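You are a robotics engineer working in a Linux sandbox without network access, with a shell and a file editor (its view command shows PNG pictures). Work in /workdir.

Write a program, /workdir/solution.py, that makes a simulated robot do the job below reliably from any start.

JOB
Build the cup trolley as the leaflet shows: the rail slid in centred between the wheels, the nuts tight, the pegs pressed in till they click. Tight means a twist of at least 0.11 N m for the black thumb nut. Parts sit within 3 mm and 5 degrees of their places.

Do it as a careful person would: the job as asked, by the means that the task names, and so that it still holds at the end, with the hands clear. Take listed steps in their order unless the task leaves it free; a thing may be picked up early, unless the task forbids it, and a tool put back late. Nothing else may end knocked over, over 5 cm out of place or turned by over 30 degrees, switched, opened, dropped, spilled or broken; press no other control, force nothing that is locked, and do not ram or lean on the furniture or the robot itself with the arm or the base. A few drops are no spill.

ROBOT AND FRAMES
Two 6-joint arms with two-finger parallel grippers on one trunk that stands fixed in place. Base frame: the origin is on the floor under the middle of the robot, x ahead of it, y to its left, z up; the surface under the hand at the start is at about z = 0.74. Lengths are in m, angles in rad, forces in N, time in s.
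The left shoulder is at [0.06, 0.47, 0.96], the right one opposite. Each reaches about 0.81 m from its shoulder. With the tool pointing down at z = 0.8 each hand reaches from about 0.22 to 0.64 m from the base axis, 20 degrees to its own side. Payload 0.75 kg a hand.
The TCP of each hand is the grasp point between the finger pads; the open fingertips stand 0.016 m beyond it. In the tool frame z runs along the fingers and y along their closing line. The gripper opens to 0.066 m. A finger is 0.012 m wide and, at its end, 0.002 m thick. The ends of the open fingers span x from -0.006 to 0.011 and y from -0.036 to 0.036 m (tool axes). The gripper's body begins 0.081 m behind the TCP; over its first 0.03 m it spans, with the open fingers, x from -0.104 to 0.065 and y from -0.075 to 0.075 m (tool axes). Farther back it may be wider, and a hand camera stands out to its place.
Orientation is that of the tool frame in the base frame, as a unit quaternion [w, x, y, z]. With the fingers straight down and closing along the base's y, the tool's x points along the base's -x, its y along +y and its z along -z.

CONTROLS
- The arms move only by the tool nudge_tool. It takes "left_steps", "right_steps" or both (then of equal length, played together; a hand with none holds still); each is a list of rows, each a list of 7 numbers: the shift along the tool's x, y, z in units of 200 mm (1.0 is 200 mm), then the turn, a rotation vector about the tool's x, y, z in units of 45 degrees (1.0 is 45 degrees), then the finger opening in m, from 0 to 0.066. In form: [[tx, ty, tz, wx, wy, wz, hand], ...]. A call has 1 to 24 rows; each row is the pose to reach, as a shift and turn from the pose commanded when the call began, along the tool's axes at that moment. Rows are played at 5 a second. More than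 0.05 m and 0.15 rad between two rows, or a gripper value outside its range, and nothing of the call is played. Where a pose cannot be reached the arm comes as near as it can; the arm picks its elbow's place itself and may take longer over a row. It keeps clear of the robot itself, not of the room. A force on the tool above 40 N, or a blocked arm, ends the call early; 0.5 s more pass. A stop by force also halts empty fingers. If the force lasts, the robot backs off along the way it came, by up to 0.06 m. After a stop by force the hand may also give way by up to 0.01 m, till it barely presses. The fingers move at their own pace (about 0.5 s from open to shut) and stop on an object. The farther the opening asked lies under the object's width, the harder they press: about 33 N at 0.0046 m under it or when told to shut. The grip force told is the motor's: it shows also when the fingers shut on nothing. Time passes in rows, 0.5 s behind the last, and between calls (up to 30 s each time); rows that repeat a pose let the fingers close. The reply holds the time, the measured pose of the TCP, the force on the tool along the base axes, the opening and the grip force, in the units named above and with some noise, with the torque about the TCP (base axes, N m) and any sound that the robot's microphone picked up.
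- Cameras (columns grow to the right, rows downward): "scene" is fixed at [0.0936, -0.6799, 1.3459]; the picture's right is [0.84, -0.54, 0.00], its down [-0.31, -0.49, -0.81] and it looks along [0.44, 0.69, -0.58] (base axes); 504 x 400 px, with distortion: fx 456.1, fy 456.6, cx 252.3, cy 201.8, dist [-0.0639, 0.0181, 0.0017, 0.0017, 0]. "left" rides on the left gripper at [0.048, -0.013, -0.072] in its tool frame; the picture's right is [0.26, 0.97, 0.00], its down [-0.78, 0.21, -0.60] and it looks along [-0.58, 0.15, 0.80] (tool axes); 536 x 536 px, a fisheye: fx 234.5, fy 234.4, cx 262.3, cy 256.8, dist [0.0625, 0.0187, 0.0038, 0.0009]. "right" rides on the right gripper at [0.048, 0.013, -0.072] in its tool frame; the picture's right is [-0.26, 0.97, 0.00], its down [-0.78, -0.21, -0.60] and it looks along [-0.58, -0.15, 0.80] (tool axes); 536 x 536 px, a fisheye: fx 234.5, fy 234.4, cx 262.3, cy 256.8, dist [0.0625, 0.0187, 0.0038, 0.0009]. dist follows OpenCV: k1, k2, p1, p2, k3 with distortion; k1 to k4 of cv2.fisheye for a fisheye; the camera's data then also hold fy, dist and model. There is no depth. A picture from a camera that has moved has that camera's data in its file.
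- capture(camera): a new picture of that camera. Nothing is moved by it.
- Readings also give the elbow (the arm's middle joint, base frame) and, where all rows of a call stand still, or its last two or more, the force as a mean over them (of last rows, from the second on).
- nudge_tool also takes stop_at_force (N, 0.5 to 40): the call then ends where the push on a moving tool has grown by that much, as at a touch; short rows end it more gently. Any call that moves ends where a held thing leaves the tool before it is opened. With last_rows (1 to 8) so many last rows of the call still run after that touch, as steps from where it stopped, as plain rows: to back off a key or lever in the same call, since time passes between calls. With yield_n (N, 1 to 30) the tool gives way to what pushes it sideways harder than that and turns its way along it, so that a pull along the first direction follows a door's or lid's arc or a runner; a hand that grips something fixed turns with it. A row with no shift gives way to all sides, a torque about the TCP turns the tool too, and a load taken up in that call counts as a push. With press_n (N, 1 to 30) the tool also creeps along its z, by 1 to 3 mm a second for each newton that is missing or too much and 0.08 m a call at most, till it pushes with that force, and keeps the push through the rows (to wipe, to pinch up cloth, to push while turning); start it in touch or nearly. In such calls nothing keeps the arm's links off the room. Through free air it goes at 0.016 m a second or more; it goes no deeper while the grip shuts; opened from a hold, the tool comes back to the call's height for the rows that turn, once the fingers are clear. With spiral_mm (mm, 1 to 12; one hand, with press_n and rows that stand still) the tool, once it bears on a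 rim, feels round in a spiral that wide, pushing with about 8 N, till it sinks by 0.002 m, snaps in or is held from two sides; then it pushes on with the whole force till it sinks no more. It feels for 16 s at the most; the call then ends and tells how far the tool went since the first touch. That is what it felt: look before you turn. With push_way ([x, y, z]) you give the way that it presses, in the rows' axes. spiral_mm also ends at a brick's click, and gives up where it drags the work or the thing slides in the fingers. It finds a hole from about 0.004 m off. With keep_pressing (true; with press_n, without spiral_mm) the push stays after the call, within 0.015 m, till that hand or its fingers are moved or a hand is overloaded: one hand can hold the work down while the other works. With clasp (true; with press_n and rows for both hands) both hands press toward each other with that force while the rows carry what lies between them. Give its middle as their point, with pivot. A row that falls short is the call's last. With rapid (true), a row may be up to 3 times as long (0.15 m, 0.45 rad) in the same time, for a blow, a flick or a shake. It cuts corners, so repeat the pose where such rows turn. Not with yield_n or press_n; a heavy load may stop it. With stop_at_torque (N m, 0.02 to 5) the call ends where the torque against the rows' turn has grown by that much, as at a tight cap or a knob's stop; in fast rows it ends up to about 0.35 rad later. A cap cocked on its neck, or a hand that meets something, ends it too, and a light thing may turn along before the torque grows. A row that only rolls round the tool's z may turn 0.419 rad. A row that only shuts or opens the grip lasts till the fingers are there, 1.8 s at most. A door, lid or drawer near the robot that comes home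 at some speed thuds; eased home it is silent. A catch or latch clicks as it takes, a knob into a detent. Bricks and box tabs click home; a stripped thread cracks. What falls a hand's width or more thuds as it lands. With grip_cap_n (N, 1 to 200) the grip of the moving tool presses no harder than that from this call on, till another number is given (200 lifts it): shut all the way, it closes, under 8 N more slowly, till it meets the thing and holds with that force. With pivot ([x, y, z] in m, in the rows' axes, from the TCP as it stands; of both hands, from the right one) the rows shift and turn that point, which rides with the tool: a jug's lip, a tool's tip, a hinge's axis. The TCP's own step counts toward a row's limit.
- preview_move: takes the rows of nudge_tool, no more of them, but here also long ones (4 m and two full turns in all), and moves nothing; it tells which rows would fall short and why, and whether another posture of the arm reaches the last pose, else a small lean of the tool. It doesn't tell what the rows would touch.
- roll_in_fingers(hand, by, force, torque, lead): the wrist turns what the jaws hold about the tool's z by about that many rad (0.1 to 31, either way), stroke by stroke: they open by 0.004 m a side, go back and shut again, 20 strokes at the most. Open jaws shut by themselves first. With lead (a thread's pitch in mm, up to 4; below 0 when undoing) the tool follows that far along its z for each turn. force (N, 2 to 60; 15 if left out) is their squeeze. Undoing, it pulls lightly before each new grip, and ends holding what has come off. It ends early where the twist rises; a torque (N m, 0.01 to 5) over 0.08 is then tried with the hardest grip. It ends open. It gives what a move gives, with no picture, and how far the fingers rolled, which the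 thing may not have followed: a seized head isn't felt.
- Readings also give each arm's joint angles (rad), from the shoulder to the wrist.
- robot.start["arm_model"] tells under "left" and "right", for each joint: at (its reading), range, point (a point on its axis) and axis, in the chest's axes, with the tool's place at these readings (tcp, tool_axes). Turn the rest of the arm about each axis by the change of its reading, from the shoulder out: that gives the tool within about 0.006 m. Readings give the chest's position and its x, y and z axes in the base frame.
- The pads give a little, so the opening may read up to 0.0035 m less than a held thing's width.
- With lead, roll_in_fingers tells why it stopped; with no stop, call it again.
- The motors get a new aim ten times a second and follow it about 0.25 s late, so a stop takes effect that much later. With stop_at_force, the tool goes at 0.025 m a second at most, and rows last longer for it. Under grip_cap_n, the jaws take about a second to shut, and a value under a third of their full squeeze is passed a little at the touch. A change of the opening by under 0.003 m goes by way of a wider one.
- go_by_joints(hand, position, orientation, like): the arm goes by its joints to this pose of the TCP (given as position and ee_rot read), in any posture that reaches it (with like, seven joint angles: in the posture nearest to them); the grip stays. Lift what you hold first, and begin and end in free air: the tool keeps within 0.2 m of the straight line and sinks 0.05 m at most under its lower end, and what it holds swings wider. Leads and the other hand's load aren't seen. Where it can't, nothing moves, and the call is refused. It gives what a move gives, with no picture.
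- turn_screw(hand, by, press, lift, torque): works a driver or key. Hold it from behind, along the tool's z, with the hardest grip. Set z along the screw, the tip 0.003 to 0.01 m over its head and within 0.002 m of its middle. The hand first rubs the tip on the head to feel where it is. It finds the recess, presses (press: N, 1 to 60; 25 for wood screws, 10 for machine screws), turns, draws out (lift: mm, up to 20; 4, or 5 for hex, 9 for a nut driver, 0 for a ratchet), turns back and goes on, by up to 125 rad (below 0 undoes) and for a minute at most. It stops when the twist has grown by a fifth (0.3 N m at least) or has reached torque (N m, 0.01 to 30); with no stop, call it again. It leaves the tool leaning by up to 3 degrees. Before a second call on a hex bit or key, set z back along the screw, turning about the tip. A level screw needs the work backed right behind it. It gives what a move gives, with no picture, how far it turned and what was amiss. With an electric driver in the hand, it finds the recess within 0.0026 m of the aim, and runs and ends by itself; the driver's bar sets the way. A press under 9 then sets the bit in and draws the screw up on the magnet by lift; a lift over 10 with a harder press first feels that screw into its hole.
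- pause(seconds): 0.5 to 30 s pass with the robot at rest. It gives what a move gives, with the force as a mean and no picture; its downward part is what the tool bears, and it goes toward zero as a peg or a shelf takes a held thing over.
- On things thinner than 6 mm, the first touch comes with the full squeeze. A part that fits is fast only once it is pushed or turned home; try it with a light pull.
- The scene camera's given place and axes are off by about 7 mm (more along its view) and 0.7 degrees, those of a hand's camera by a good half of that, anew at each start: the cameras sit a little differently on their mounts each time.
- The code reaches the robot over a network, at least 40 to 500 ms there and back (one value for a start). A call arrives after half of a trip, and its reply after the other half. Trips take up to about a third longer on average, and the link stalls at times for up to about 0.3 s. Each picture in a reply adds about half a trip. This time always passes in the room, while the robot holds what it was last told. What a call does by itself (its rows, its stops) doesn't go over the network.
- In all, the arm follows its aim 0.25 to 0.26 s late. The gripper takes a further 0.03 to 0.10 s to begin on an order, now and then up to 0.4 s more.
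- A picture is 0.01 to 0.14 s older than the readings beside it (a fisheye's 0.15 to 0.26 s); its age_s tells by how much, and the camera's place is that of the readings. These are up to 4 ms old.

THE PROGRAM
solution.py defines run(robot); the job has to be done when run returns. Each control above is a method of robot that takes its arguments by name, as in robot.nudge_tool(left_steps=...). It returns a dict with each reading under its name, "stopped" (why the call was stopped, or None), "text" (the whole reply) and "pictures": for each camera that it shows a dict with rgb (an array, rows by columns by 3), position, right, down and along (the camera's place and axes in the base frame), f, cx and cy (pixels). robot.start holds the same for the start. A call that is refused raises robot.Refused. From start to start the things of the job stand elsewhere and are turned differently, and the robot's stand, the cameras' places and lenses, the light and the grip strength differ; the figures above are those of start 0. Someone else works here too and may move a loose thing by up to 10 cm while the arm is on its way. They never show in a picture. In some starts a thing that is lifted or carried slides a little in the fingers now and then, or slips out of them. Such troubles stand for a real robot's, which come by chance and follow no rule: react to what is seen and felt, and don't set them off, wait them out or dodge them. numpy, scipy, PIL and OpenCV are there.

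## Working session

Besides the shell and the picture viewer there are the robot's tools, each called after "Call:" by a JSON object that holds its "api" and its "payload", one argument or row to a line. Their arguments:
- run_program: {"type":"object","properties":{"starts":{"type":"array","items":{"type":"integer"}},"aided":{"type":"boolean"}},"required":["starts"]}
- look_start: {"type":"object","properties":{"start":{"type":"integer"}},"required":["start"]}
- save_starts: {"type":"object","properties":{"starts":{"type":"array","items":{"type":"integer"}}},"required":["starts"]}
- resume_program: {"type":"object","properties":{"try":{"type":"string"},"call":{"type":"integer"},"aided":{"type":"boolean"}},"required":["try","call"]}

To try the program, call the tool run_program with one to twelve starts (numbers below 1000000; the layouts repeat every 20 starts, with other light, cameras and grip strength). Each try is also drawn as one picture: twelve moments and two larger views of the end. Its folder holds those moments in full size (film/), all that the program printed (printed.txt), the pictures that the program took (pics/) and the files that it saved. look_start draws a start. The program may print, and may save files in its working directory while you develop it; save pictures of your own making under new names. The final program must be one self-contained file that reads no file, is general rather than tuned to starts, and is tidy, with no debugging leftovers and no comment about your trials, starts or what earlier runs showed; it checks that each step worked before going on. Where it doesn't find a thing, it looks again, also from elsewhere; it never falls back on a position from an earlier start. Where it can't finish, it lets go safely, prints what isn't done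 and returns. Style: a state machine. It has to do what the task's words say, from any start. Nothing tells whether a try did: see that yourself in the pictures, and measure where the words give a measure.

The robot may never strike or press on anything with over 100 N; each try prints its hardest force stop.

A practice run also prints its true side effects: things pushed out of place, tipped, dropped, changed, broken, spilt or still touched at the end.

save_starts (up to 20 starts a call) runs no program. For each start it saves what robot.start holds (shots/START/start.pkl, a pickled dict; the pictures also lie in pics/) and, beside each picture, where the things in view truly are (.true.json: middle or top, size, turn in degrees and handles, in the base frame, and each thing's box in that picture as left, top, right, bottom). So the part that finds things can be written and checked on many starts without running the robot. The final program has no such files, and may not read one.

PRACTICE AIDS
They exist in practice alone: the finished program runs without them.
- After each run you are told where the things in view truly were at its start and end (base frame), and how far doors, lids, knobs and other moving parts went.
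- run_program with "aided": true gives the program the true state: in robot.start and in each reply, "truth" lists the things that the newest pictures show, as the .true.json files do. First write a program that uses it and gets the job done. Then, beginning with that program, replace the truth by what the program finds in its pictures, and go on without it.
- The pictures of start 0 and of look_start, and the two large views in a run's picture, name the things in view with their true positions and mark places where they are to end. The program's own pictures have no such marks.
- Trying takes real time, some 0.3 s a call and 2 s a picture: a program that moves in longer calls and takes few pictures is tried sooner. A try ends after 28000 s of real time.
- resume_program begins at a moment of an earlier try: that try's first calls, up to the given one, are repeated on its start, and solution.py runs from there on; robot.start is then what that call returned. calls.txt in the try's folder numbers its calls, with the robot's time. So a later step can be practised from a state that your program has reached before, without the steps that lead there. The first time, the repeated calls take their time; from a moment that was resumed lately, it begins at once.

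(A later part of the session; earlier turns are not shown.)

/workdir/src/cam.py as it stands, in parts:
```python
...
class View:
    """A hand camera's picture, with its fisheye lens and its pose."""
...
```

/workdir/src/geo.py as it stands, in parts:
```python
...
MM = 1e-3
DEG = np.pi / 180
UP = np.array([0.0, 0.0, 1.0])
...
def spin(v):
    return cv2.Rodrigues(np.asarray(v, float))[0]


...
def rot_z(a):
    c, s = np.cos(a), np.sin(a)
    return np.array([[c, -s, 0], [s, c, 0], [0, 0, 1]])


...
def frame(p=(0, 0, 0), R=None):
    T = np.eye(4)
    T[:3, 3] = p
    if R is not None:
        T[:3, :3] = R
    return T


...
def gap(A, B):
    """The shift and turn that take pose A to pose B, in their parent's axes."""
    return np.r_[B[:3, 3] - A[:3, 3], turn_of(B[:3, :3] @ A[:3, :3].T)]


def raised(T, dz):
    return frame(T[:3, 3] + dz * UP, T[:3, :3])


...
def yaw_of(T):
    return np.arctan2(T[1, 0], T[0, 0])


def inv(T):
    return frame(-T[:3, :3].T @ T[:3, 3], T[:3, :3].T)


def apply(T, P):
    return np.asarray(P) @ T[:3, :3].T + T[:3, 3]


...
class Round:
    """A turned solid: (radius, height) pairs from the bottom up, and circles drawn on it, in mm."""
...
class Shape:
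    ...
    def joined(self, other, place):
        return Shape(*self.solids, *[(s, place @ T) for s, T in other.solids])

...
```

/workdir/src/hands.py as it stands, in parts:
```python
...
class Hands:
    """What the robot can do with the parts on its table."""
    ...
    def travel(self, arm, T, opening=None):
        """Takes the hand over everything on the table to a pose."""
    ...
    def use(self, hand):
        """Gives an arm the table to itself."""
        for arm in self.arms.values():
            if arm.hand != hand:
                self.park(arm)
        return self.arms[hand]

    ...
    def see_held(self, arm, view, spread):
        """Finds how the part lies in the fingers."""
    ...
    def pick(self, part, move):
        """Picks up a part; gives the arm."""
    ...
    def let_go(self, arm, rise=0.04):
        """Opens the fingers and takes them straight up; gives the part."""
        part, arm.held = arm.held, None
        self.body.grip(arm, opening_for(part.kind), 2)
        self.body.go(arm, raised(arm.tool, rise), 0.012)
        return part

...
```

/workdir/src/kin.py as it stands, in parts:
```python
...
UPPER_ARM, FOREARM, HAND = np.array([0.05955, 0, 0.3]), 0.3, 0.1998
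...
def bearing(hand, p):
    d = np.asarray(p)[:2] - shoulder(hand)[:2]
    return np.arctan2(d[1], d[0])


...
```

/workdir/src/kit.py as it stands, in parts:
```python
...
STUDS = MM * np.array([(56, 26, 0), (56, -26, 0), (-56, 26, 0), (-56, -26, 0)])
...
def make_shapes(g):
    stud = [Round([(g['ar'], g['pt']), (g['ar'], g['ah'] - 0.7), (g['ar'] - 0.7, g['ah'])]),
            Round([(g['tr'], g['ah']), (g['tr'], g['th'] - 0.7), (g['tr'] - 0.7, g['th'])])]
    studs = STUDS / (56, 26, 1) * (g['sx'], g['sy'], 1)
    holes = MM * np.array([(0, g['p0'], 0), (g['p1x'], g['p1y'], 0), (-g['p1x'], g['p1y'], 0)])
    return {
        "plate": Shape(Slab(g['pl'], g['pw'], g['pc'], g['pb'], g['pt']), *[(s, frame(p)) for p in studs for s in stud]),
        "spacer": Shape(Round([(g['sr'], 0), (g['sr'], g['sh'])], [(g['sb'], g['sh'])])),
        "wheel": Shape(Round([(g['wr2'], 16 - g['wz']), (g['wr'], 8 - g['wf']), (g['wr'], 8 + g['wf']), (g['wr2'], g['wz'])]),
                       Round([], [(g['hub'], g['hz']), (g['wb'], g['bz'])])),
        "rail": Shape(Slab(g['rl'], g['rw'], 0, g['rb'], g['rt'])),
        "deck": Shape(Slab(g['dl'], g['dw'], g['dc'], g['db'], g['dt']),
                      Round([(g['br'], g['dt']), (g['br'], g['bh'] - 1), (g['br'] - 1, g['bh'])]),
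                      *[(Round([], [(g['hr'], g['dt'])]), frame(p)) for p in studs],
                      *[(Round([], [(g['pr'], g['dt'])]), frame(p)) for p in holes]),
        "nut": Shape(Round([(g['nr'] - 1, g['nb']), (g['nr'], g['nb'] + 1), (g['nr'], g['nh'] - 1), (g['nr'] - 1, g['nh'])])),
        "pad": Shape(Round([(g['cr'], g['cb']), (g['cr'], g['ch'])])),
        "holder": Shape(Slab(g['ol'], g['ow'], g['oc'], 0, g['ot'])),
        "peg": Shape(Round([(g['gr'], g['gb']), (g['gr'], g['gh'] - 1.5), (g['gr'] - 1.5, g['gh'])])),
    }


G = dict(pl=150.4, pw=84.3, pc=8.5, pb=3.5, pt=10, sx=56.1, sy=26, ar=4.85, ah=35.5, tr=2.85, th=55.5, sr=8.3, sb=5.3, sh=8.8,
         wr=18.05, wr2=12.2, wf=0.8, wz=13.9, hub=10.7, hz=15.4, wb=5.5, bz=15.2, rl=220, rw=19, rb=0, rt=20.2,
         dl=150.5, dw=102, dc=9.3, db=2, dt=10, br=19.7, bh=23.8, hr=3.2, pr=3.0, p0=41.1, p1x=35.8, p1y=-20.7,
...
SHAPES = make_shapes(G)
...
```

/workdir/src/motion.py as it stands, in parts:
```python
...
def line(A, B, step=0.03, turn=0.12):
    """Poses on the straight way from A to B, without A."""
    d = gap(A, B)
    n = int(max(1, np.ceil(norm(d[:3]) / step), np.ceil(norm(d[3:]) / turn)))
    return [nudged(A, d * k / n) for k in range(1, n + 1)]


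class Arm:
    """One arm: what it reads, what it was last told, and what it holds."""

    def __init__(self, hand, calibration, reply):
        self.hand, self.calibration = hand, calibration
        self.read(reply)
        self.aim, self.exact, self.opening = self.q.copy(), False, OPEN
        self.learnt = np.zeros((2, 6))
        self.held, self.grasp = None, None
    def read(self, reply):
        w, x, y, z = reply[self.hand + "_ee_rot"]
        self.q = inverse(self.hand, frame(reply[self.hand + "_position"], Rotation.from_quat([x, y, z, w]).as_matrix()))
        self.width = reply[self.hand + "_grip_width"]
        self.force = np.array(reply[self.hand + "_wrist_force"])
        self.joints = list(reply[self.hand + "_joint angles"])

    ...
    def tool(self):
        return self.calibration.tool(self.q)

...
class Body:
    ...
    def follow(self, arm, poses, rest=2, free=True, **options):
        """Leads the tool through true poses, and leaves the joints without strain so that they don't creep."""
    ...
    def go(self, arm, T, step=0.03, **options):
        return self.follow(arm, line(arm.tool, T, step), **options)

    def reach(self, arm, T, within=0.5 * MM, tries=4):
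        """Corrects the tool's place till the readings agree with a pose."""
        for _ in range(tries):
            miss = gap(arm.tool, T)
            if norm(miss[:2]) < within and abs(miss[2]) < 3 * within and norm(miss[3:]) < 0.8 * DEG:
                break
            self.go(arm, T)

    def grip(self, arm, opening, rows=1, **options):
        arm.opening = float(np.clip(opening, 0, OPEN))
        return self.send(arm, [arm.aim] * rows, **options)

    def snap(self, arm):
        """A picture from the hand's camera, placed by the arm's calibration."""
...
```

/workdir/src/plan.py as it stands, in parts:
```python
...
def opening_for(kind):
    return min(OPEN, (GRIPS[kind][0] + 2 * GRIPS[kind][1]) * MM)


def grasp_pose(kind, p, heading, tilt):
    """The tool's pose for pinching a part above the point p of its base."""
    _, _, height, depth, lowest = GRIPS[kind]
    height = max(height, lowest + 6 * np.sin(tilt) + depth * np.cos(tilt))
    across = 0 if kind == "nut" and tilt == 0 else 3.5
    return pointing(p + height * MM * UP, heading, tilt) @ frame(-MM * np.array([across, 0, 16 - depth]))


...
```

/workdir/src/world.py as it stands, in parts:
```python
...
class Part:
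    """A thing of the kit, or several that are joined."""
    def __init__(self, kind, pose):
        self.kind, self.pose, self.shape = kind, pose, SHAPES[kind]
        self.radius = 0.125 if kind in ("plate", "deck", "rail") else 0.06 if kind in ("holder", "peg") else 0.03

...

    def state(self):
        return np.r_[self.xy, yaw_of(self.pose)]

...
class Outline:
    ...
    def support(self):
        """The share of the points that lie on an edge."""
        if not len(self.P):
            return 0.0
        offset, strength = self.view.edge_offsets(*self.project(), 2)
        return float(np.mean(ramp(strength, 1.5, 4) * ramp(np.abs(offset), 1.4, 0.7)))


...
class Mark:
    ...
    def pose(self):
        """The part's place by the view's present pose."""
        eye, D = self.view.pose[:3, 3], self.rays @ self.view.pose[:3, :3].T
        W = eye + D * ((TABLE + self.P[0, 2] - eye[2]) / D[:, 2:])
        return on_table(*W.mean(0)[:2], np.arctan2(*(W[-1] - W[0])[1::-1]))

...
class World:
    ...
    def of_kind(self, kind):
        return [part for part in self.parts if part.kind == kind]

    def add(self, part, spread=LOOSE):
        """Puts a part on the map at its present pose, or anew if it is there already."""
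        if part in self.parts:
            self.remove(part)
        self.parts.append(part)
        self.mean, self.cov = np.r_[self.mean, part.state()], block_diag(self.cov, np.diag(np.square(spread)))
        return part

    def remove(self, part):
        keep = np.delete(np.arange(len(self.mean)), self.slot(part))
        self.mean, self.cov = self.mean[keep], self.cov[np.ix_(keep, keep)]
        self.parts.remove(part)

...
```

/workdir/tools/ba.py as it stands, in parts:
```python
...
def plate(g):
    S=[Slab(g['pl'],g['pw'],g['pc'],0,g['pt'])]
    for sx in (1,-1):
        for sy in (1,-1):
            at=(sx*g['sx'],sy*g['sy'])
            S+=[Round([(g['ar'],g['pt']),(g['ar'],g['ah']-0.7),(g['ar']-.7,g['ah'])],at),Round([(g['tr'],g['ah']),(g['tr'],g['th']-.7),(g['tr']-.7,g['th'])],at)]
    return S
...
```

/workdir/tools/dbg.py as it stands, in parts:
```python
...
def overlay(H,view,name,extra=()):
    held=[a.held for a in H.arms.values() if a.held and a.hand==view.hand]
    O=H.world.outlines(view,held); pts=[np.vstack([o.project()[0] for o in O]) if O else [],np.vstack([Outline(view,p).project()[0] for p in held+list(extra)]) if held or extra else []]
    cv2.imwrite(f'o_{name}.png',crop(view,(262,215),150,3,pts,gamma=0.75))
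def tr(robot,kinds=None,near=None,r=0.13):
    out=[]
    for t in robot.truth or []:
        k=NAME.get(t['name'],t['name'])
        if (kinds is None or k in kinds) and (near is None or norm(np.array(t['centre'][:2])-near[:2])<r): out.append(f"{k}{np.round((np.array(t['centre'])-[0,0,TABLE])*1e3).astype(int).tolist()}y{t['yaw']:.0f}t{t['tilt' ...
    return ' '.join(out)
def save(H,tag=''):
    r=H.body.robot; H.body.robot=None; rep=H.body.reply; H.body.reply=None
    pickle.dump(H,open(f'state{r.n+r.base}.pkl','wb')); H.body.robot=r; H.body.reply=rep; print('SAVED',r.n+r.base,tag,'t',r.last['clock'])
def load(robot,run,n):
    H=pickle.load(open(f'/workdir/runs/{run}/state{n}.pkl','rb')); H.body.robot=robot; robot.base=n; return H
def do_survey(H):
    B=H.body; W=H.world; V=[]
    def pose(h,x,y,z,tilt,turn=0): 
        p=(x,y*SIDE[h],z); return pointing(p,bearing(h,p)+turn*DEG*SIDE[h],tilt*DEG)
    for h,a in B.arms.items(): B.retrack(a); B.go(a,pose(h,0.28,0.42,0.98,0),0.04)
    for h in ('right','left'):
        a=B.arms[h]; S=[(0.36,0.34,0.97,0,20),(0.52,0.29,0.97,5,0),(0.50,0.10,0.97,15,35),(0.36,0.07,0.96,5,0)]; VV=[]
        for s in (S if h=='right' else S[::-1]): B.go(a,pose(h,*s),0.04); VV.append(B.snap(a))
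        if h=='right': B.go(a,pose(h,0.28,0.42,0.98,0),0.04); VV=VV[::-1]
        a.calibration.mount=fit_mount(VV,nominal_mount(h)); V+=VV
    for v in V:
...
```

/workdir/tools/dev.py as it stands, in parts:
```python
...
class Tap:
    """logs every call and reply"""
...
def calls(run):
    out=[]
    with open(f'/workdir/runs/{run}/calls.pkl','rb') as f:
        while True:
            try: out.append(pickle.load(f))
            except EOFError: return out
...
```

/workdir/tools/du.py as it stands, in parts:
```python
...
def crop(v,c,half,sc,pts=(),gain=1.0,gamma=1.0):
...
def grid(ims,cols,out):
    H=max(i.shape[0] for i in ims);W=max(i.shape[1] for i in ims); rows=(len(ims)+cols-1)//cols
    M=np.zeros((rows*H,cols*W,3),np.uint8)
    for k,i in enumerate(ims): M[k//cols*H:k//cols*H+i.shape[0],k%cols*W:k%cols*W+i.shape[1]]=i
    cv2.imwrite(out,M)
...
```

View /workdir/v/a.png

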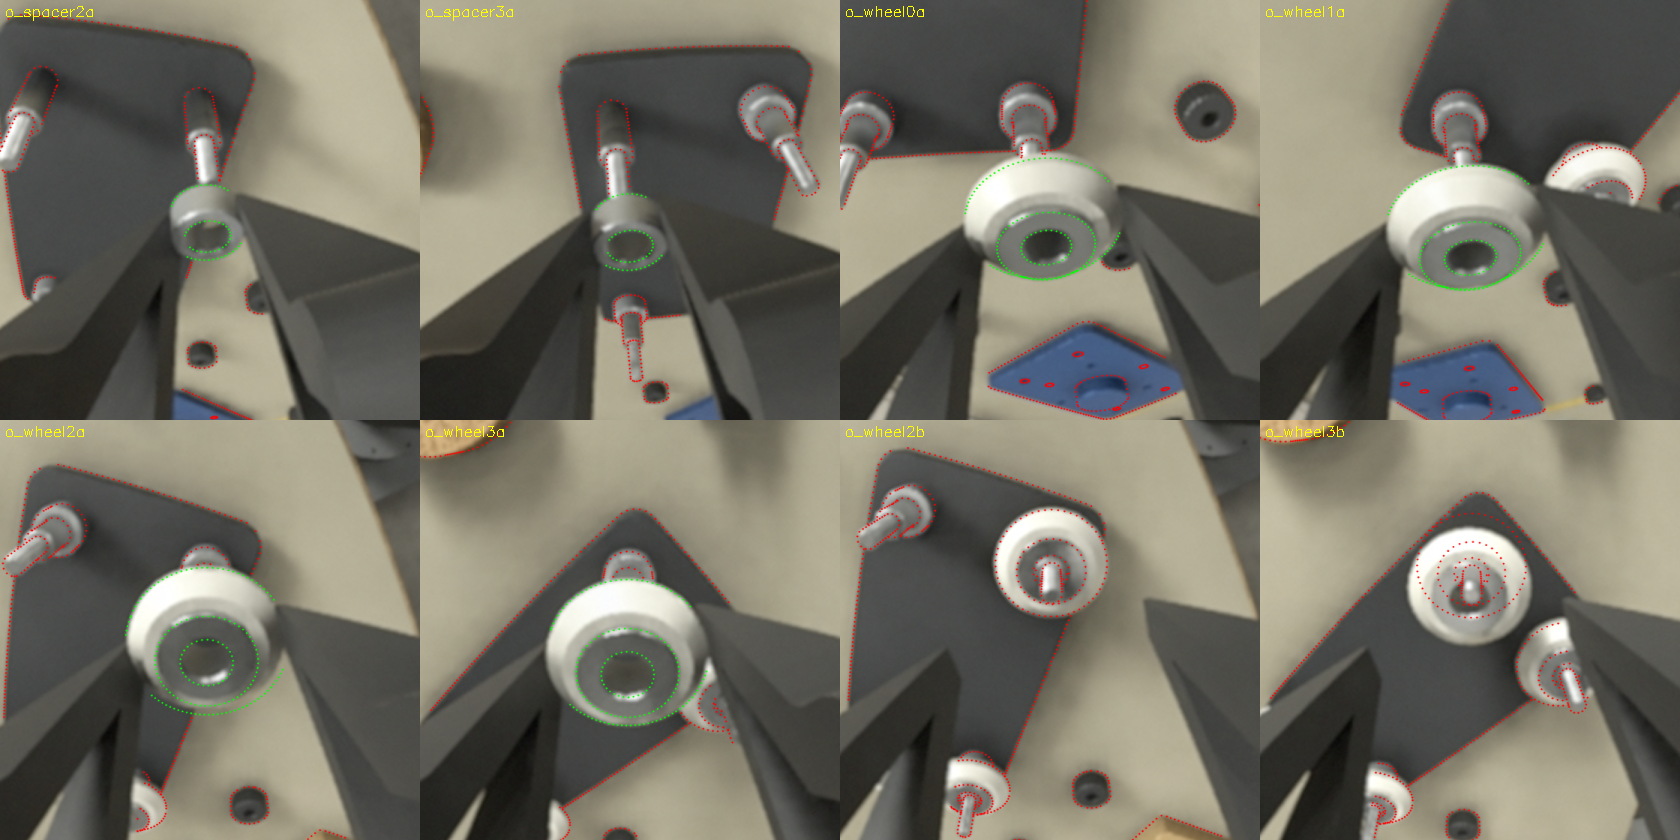

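```bash
cd /workdir; ls runs/012_start11/pics | grep png | tr '\n' ' '; python3 - <<'EOF'
import sys; sys.path.insert(0,'/workdir/tools')
from du import *
from dev import calls
from cam import *
L=calls('012_start11'); C=[(i,r) for i,(n,kw,r) in enumerate(L) if n=='capture']; print([i for i,_ in C])
ims=[]
for k in (12,13,14,21,22,26):
    v=View(list(C[k][1]['pictures'].values())[0]); ims.append(crop(v,(255,225) if k not in (12,) else (255,170),65,4.2,gamma=0.8))
grid(ims,3,'v/a.png')
EOF
```

```text
078_right.png 082_left.png 087_left.png 091_left.png 099_left.png 103_right.png 107_right.png 110_right.png 120_right.png 122_right.png 125_right.png 129_right.png 138_right.png 141_right.png 145_right.png 149_right.png 158_right.png 160_right.png 164_right.png 168_right.png 177_right.png 179_right.png 182_right.png 186_right.png 194_right.png 197_right.png 200_right.png 203_right.png 212_right.png [3, 7, 10, 17, 20, 23, 26, 34, 36, 39, 42, 50, 52, 56, 59, 67, 69, 73, 76, 84, 86, 89, 92, 100, 102, 105, 108, 116]
```

View /workdir/v/a.png

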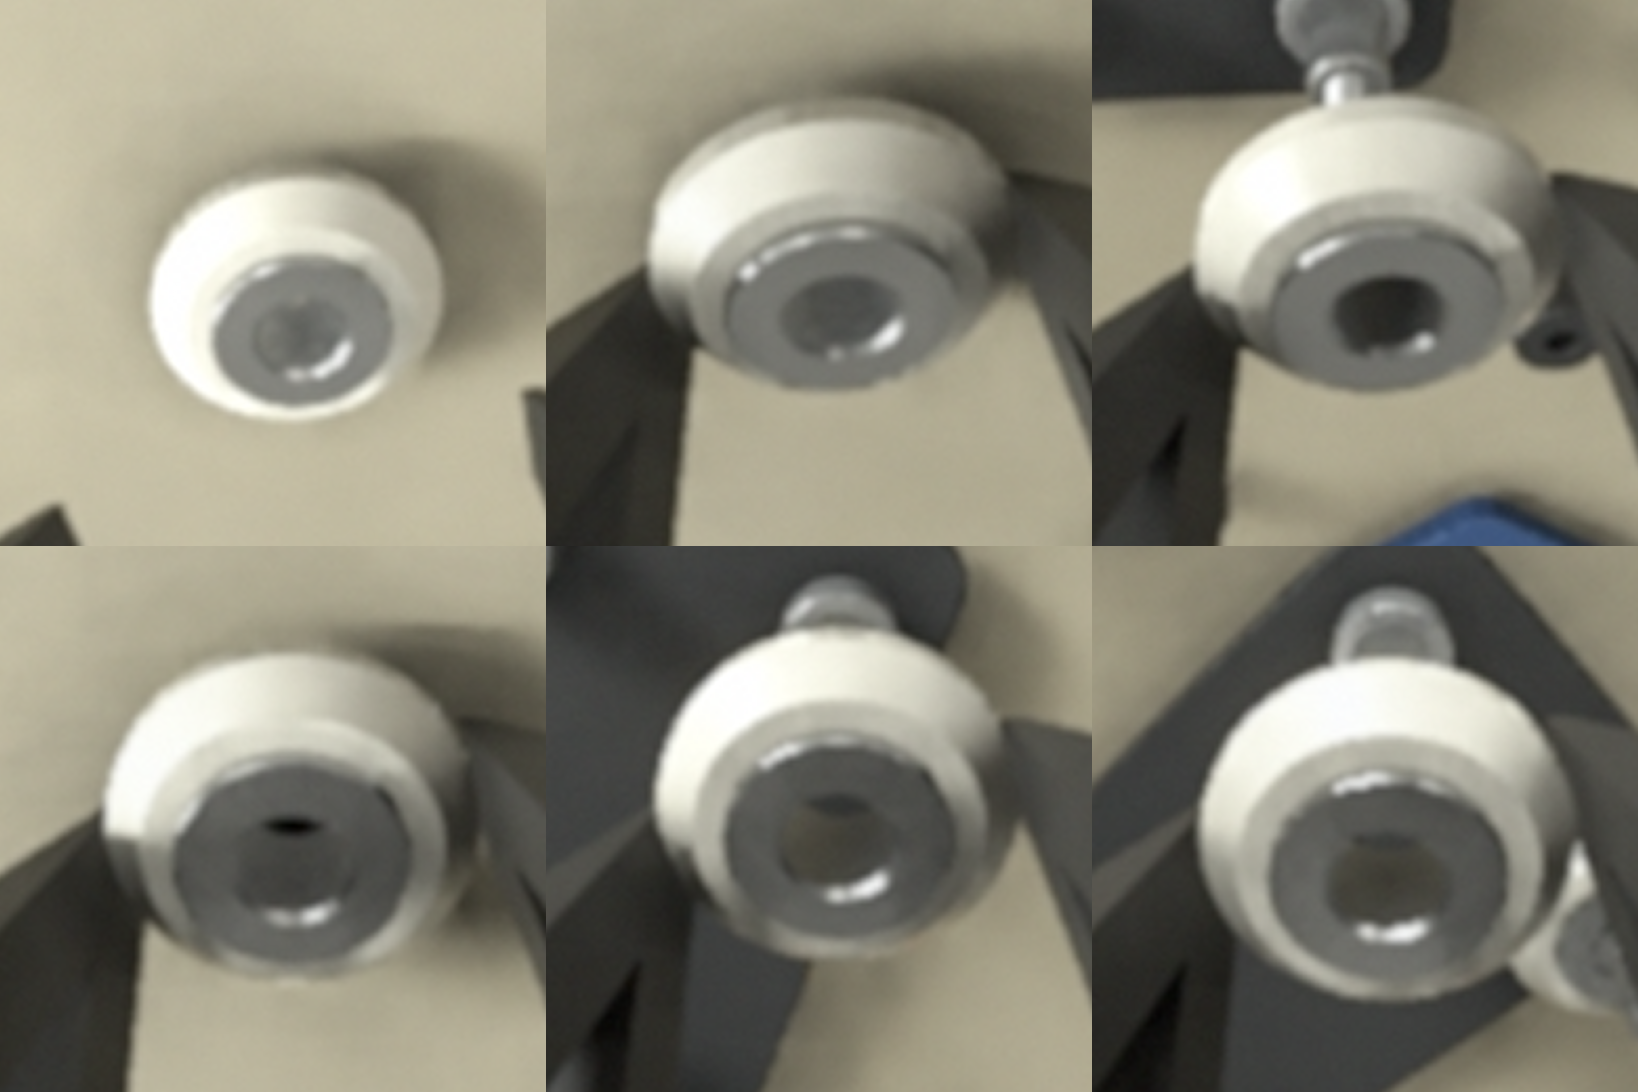

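```bash
cd /workdir; python3 - <<'EOF'
s=open('src/kit.py').read()
s=s.replace('''Round([], [(g['hub'], g['hz']), (g['wb'], g['bz'])])),''','''Round([(g['hub'], g['wz']), (g['hub'], g['hz'])], [(g['wb'], g['bz'])])),''')
s=s.replace("wr=18.05, wr2=12.2, wf=0.8, wz=13.9, hub=10.7, hz=15.4, wb=5.5, bz=15.2","wr=18.0, wr2=13, wf=1.5, wz=15, hub=10.6, hz=15.8, wb=5.5, bz=15.5")
open('src/kit.py','w').write(s)
s=open('src/motion.py').read()
s=s.replace('''class Arm:''','''def wiggled(poses, first, last):
    """The same poses with the fingertips circling from the wrist, on a radius that goes from one size to another."""
    sizes, back = np.linspace(first, last, len(poses)) / HAND, frame((0, 0, -HAND))
    return [T @ back @ frame(R=spin((size * np.cos(k), size * np.sin(k), 0))) @ inv(back)
            for k, (T, size) in enumerate(zip(poses, sizes))]


class Arm:''')
open('src/motion.py','w').write(s)
s=open('src/world.py').read()
s=s.replace('''        self.radius = 0.125''','''        self.joined = []
        self.radius = 0.125''')
s=s.replace('''    def state(self):
        return np.r_[self.xy''','''    def join(self, kind, place):
        self.joined.append((kind, place))
        self.shape = self.shape.joined(SHAPES[kind], place)

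    def state(self):
        return np.r_[self.xy''')
open('src/world.py','w').write(s)
s=open('tools/dbg.py').read()
s=s.replace('''H.body.robot=robot; robot.base=n; return H''','''H.body.robot=robot; robot.base=n
    for p in H.world.parts+[a.held for a in H.arms.values() if a.held]:
        J=getattr(p,'joined',[]); p.joined=[]; p.shape=SHAPES[p.kind]
        for j in J: p.join(*j)
    return H
_look=Hands.look
def look(self,arm,*loose,**kw):
    v=_look(self,arm,*loose,**kw); r=self.body.robot
    with open('looks.pkl','ab') as f: pickle.dump(dict(n=r.n,hand=v.hand,tool=v.tool,mount=arm.calibration.mount,opening=v.opening,parts=[(p.kind,p.pose,list(p.joined)) for p in self.world.parts],held=(arm.held.kind,arm.held.pose) if arm.held else None),f)
    return v
Hands.look=look''')
open('tools/dbg.py','w').write(s)
EOF
cat > solution.py <<'EOF'
import sys; sys.path.insert(0,'/workdir/tools')
from dbg import *
def run(robot):
    robot=Tap(robot); H=load(robot,'012_start11',177); W=H.world; B=H.body; plate=W.of_kind('plate')[0]
    for k in range(4): plate.join('spacer',frame(STUDS[k]+12*MM*UP))
    for k in range(3): plate.join('wheel',frame(STUDS[k]+21*MM*UP))
    sp=[2*MM,0.5*MM,2*MM,1*DEG,2*DEG,2*DEG]; k=3
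    part=W.add(Part('wheel',frame(apply(plate.pose,STUDS[3])+37*MM*UP))); a=H.use('right'); hd=bearing('right',part.xy)
    T=grasp_pose('wheel',part.pose[:3,3],hd,0); H.travel(a,raised(T,0.03),opening_for('wheel')); v=H.look(a,plate,part); overlay(H,v,'stuck'); print(v.support.get(part),(part.xy-apply(plate.pose,STUDS[3])[:2])*1e3)
    T=grasp_pose('wheel',part.pose[:3,3],hd,0); B.go(a,T,0.006); B.grip(a,0,2); W.remove(part); a.held=part; a.grasp=inv(a.tool)@part.pose
    def over(z): return frame(apply(plate.pose,STUDS[k])+z*MM*UP)@inv(a.grasp)
    B.follow(a,wiggled(line(over(36),over(30),0.0005),1*MM,2.5*MM)+line(over(30),over(23),0.002)); print('miss',gap(over(23),a.tool)*1e3)
    H.let_go(a); plate.join('wheel',frame(STUDS[3]+21*MM*UP)); v=H.look(a,plate); print(tr(robot,['plate','wheel'])); save(H,'wheels')
    rail=W.of_kind('rail')[0]
    if np.sin(yaw_of(rail.pose))<0: rail.pose=rail.pose@frame(R=rot_z(np.pi)); W.add(rail)
    if np.sin(yaw_of(plate.pose))<0: plate.pose=plate.pose@frame(R=rot_z(np.pi)); W.add(plate)
    g=0.036; H.pick(rail,Move(0,'right',np.array([-g,0,0]),0,yaw_of(rail.pose),None)); G0=a.grasp; sp=[2*MM,0.5*MM,1*MM,1*DEG,3*DEG,2*DEG]
    v=H.look(a); s=H.see_held(a,v,sp); print('w',a.width*1e3,'held',s,gap(G0,a.grasp)*1e3,a.force,tr(robot,['rail'])); overlay(H,v,'rlift')
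    def at(x,z=19): return plate.pose@frame((x*MM,0,z*MM))@inv(a.grasp)
    H.travel(a,at(-195,24)); B.go(a,at(-190),0.002); v=H.look(a,plate); s=H.see_held(a,v,sp); print('held',s,gap(G0,a.grasp)*1e3,v.support.get(plate),tr(robot,['rail','plate'])); overlay(H,v,'rfront'); save(H,'railfront')
    B.reach(a,at(-185))
    for x in (-170,-160,-140,-100,-60,-46):
        B.go(a,at(x),0.004); print(x,'miss',gap(at(x),a.tool)*1e3,a.force); v=B.snap(a); rail.pose=v.tool@a.grasp; overlay(H,v,f'r{-x}'); print('   ',tr(robot,['rail','plate']))
    H.let_go(a,0.06); v=H.look(a,plate); print(tr(robot,['rail','plate'])); overlay(H,v,'rput',[rail]); save(H,'railin')
EOF
```

```text
(no output)
```

Call:
{"api": "resume_program", "payload": {
  "try": "012_start11",
  "call": 177,
  "aided": true
}}

```text
start 11: the program ran to its end; ended at 384 s after 39 calls; force stops 0; side effects: none; picture: runs/013_start11/film.png
truly, at the start (base frame, m): black axle plate middle [0.429, 0.026, 0.768], turned -173.0 degrees; aluminium spacer middle [0.317, 0.101, 0.744], turned -87.0 degrees; white rail wheel middle [0.5, -0.123, 0.748], turned -78.0 degrees; aluminium spacer middle [0.372, -0.208, 0.744], turned -110.0 degrees; white rail wheel middle [0.436, -0.209, 0.748], turned -79.0 degrees; aluminium spacer middle [0.547, -0.041, 0.744], turned -177.0 degrees; white rail wheel middle [0.506, -0.299, 0.748], turned -128.0 degrees; aluminium spacer middle [0.566, -0.086, 0.744], turned 41.0 degrees; white rail wheel middle [0.559, -0.22, 0.748], turned -108.0 degrees; slotted aluminium rail middle [0.306, -0.216, 0.75], turned -94.0 degrees; blue trolley deck middle [0.539, 0.26, 0.752], turned -93.0 degrees; cork cup pad middle [0.402, -0.122, 0.748], turned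 -86.0 degrees; black thumb nut middle [0.443, 0.334, 0.747], turned -134.0 degrees; black thumb nut middle [0.529, 0.127, 0.747], turned -124.0 degrees; black thumb nut middle [0.359, 0.115, 0.747], turned 55.0 degrees; black thumb nut middle [0.428, 0.148, 0.747], turned -31.0 degrees
truly, at the end (base frame, m): black axle plate middle [0.466, 0.101, 0.768], turned -138.0 degrees; aluminium spacer middle [0.525, 0.12, 0.756], turned -110.0 degrees; white rail wheel middle [0.525, 0.12, 0.769], turned -44.0 degrees; aluminium spacer middle [0.49, 0.158, 0.756], turned -102.0 degrees; white rail wheel middle [0.49, 0.158, 0.769], turned -49.0 degrees; aluminium spacer middle [0.442, 0.045, 0.756], turned -167.0 degrees; white rail wheel middle [0.407, 0.083, 0.769], turned -81.0 degrees; aluminium spacer middle [0.407, 0.082, 0.756], turned 82.0 degrees; white rail wheel middle [0.442, 0.045, 0.769], turned -35.0 degrees; slotted aluminium rail middle [0.336, -0.031, 0.75], turned -138.0 degrees; blue trolley deck middle [0.539, 0.26, 0.752], turned -93.0 degrees; cork cup pad middle [0.402, -0.122, 0.748], turned -86.0 degrees; black thumb nut middle [0.443, 0.334, 0.747], turned -134.0 degrees; black thumb nut middle [0.359, 0.115, 0.747], turned 55.0 degrees; black thumb nut middle [0.428, 0.148, 0.747], turned -31.0 degrees; yellow cup peg middle [0.311, 0.247, 0.774], turned -60.0 degrees
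None [-4.6 -6.6]
miss [-0.4 -1.1 13.2 -0.8 -2.8  0.1]
plate[378, 14, 28]y-137t0 wheel[436, 33, 29]y-43t0 wheel[401, 71, 29]y-48t0 wheel[319, -6, 29]y-81t0 wheel[354, -43, 29]y-33t0
SAVED 185 wheels t 334.9
w 19.5 held 0.8569539787878439 [  0.2   0.4  -0.6 -11.1 -16.4  -3.4] [-0.2  0.4 -1.7] rail[308, -216, 40]y-93t0
held 0.09224574786241169 [ -0.    0.8  -1.6 -14.5 -40.6 -13. ] 0.734166971710831 plate[378, 14, 28]y-137t0 rail[232, -122, 40]y-117t16
SAVED 197 railfront t 354.3
-170 miss [ -4.4  -9.8   1.8 -46.4  22.7  15.3] [ 4.   1.  -8.6]
    plate[378, 14, 28]y-137t0 rail[243, -110, 25]y-124t8
-160 miss [ -6.5 -11.8  -0.1 -59.9  23.2  -1.8] [ 2.7 -1.7 -7.8]
    plate[385, 19, 28]y-138t0 rail[251, -107, 24]y-130t7
-140 miss [ -8.3  -9.3  -1.6 -50.4  31.4  -6.6] [ 0.2 -1.5 -7.3]
    plate[402, 32, 28]y-137t0 rail[267, -94, 23]y-137t6
-100 miss [ -9.3 -11.4  -3.1 -66.6  33.   -6.1] [-2.5 -4.9 -4.1]
    plate[428, 58, 28]y-138t0 rail[294, -69, 23]y-138t5
-60 miss [ -8.7  -7.8  -7.3 -52.4  30.1  -2.8] [ 1.6  2.9 -5.3]
    plate[457, 90, 28]y-138t0 rail[324, -38, 20]y-139t3
-46 miss [ -6.5  -9.3  -6.5 -40.9  28.4  -3. ] [ 0.6  0.1 -3.4]
    plate[466, 101, 28]y-138t0 rail[336, -31, 20]y-139t3
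plate[466, 101, 28]y-138t0 rail[336, -31, 10]y-138t0
SAVED 216 railin t 383.5
```

```bash
cd /workdir; ls; wc -l src/*.py tools/*.py; cat solution.py
```

```text
__pycache__
det.py
hand.py
lib.py
pics
runs
shots
solution.py
src
start0
tools
v
vis.py
   128 src/cam.py
   127 src/det.py
   232 src/geo.py
   115 src/hands.py
    80 src/kin.py
    38 src/kit.py
   144 src/motion.py
   189 src/plan.py
   155 src/survey.py
   200 src/world.py
    73 tools/ba.py
    85 tools/ba2.py
    43 tools/cal1.py
    17 tools/cal2.py
    26 tools/cal3.py
    36 tools/cal4.py
    21 tools/cal5.py
    13 tools/chroma.py
    48 tools/dbg.py
   116 tools/det_old.py
    26 tools/dettest.py
    43 tools/dev.py
    28 tools/du.py
    28 tools/dv.py
    27 tools/fing.py
    63 tools/fing2.py
     9 tools/fr.py
    13 tools/fr2.py
    21 tools/fr3.py
    20 tools/fr4.py
    20 tools/fr5.py
     8 tools/hold1.py
    21 tools/mont.py
    16 tools/st1.py
    31 tools/sv.py
    26 tools/sv2.py
    15 tools/sv3.py
   247 tools/vis_old.py
    10 tools/zoom.py
  2558 total
import sys; sys.path.insert(0,'/workdir/tools')
from dbg import *
def run(robot):
    robot=Tap(robot); H=load(robot,'012_start11',177); W=H.world; B=H.body; plate=W.of_kind('plate')[0]
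    for k in range(4): plate.join('spacer',frame(STUDS[k]+12*MM*UP))
    for k in range(3): plate.join('wheel',frame(STUDS[k]+21*MM*UP))
    sp=[2*MM,0.5*MM,2*MM,1*DEG,2*DEG,2*DEG]; k=3
    part=W.add(Part('wheel',frame(apply(plate.pose,STUDS[3])+37*MM*UP))); a=H.use('right'); hd=bearing('right',part.xy)
    T=grasp_pose('wheel',part.pose[:3,3],hd,0); H.travel(a,raised(T,0.03),opening_for('wheel')); v=H.look(a,plate,part); overlay(H,v,'stuck'); print(v.support.get(part),(part.xy-apply(plate.pose,STUDS[3])[:2])*1e3)
    T=grasp_pose('wheel',part.pose[:3,3],hd,0); B.go(a,T,0.006); B.grip(a,0,2); W.remove(part); a.held=part; a.grasp=inv(a.tool)@part.pose
    def over(z): return frame(apply(plate.pose,STUDS[k])+z*MM*UP)@inv(a.grasp)
    B.follow(a,wiggled(line(over(36),over(30),0.0005),1*MM,2.5*MM)+line(over(30),over(23),0.002)); print('miss',gap(over(23),a.tool)*1e3)
    H.let_go(a); plate.join('wheel',frame(STUDS[3]+21*MM*UP)); v=H.look(a,plate); print(tr(robot,['plate','wheel'])); save(H,'wheels')
    rail=W.of_kind('rail')[0]
    if np.sin(yaw_of(rail.pose))<0: rail.pose=rail.pose@frame(R=rot_z(np.pi)); W.add(rail)
    if np.sin(yaw_of(plate.pose))<0: plate.pose=plate.pose@frame(R=rot_z(np.pi)); W.add(plate)
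    g=0.036; H.pick(rail,Move(0,'right',np.array([-g,0,0]),0,yaw_of(rail.pose),None)); G0=a.grasp; sp=[2*MM,0.5*MM,1*MM,1*DEG,3*DEG,2*DEG]
    v=H.look(a); s=H.see_held(a,v,sp); print('w',a.width*1e3,'held',s,gap(G0,a.grasp)*1e3,a.force,tr(robot,['rail'])); overlay(H,v,'rlift')
    def at(x,z=19): return plate.pose@frame((x*MM,0,z*MM))@inv(a.grasp)
    H.travel(a,at(-195,24)); B.go(a,at(-190),0.002); v=H.look(a,plate); s=H.see_held(a,v,sp); print('held',s,gap(G0,a.grasp)*1e3,v.support.get(plate),tr(robot,['rail','plate'])); overlay(H,v,'rfront'); save(H,'railfront')
    B.reach(a,at(-185))
    for x in (-170,-160,-140,-100,-60,-46):
        B.go(a,at(x),0.004); print(x,'miss',gap(at(x),a.tool)*1e3,a.force); v=B.snap(a); rail.pose=v.tool@a.grasp; overlay(H,v,f'r{-x}'); print('   ',tr(robot,['rail','plate']))
    H.let_go(a,0.06); v=H.look(a,plate); print(tr(robot,['rail','plate'])); overlay(H,v,'rput',[rail]); save(H,'railin')
```

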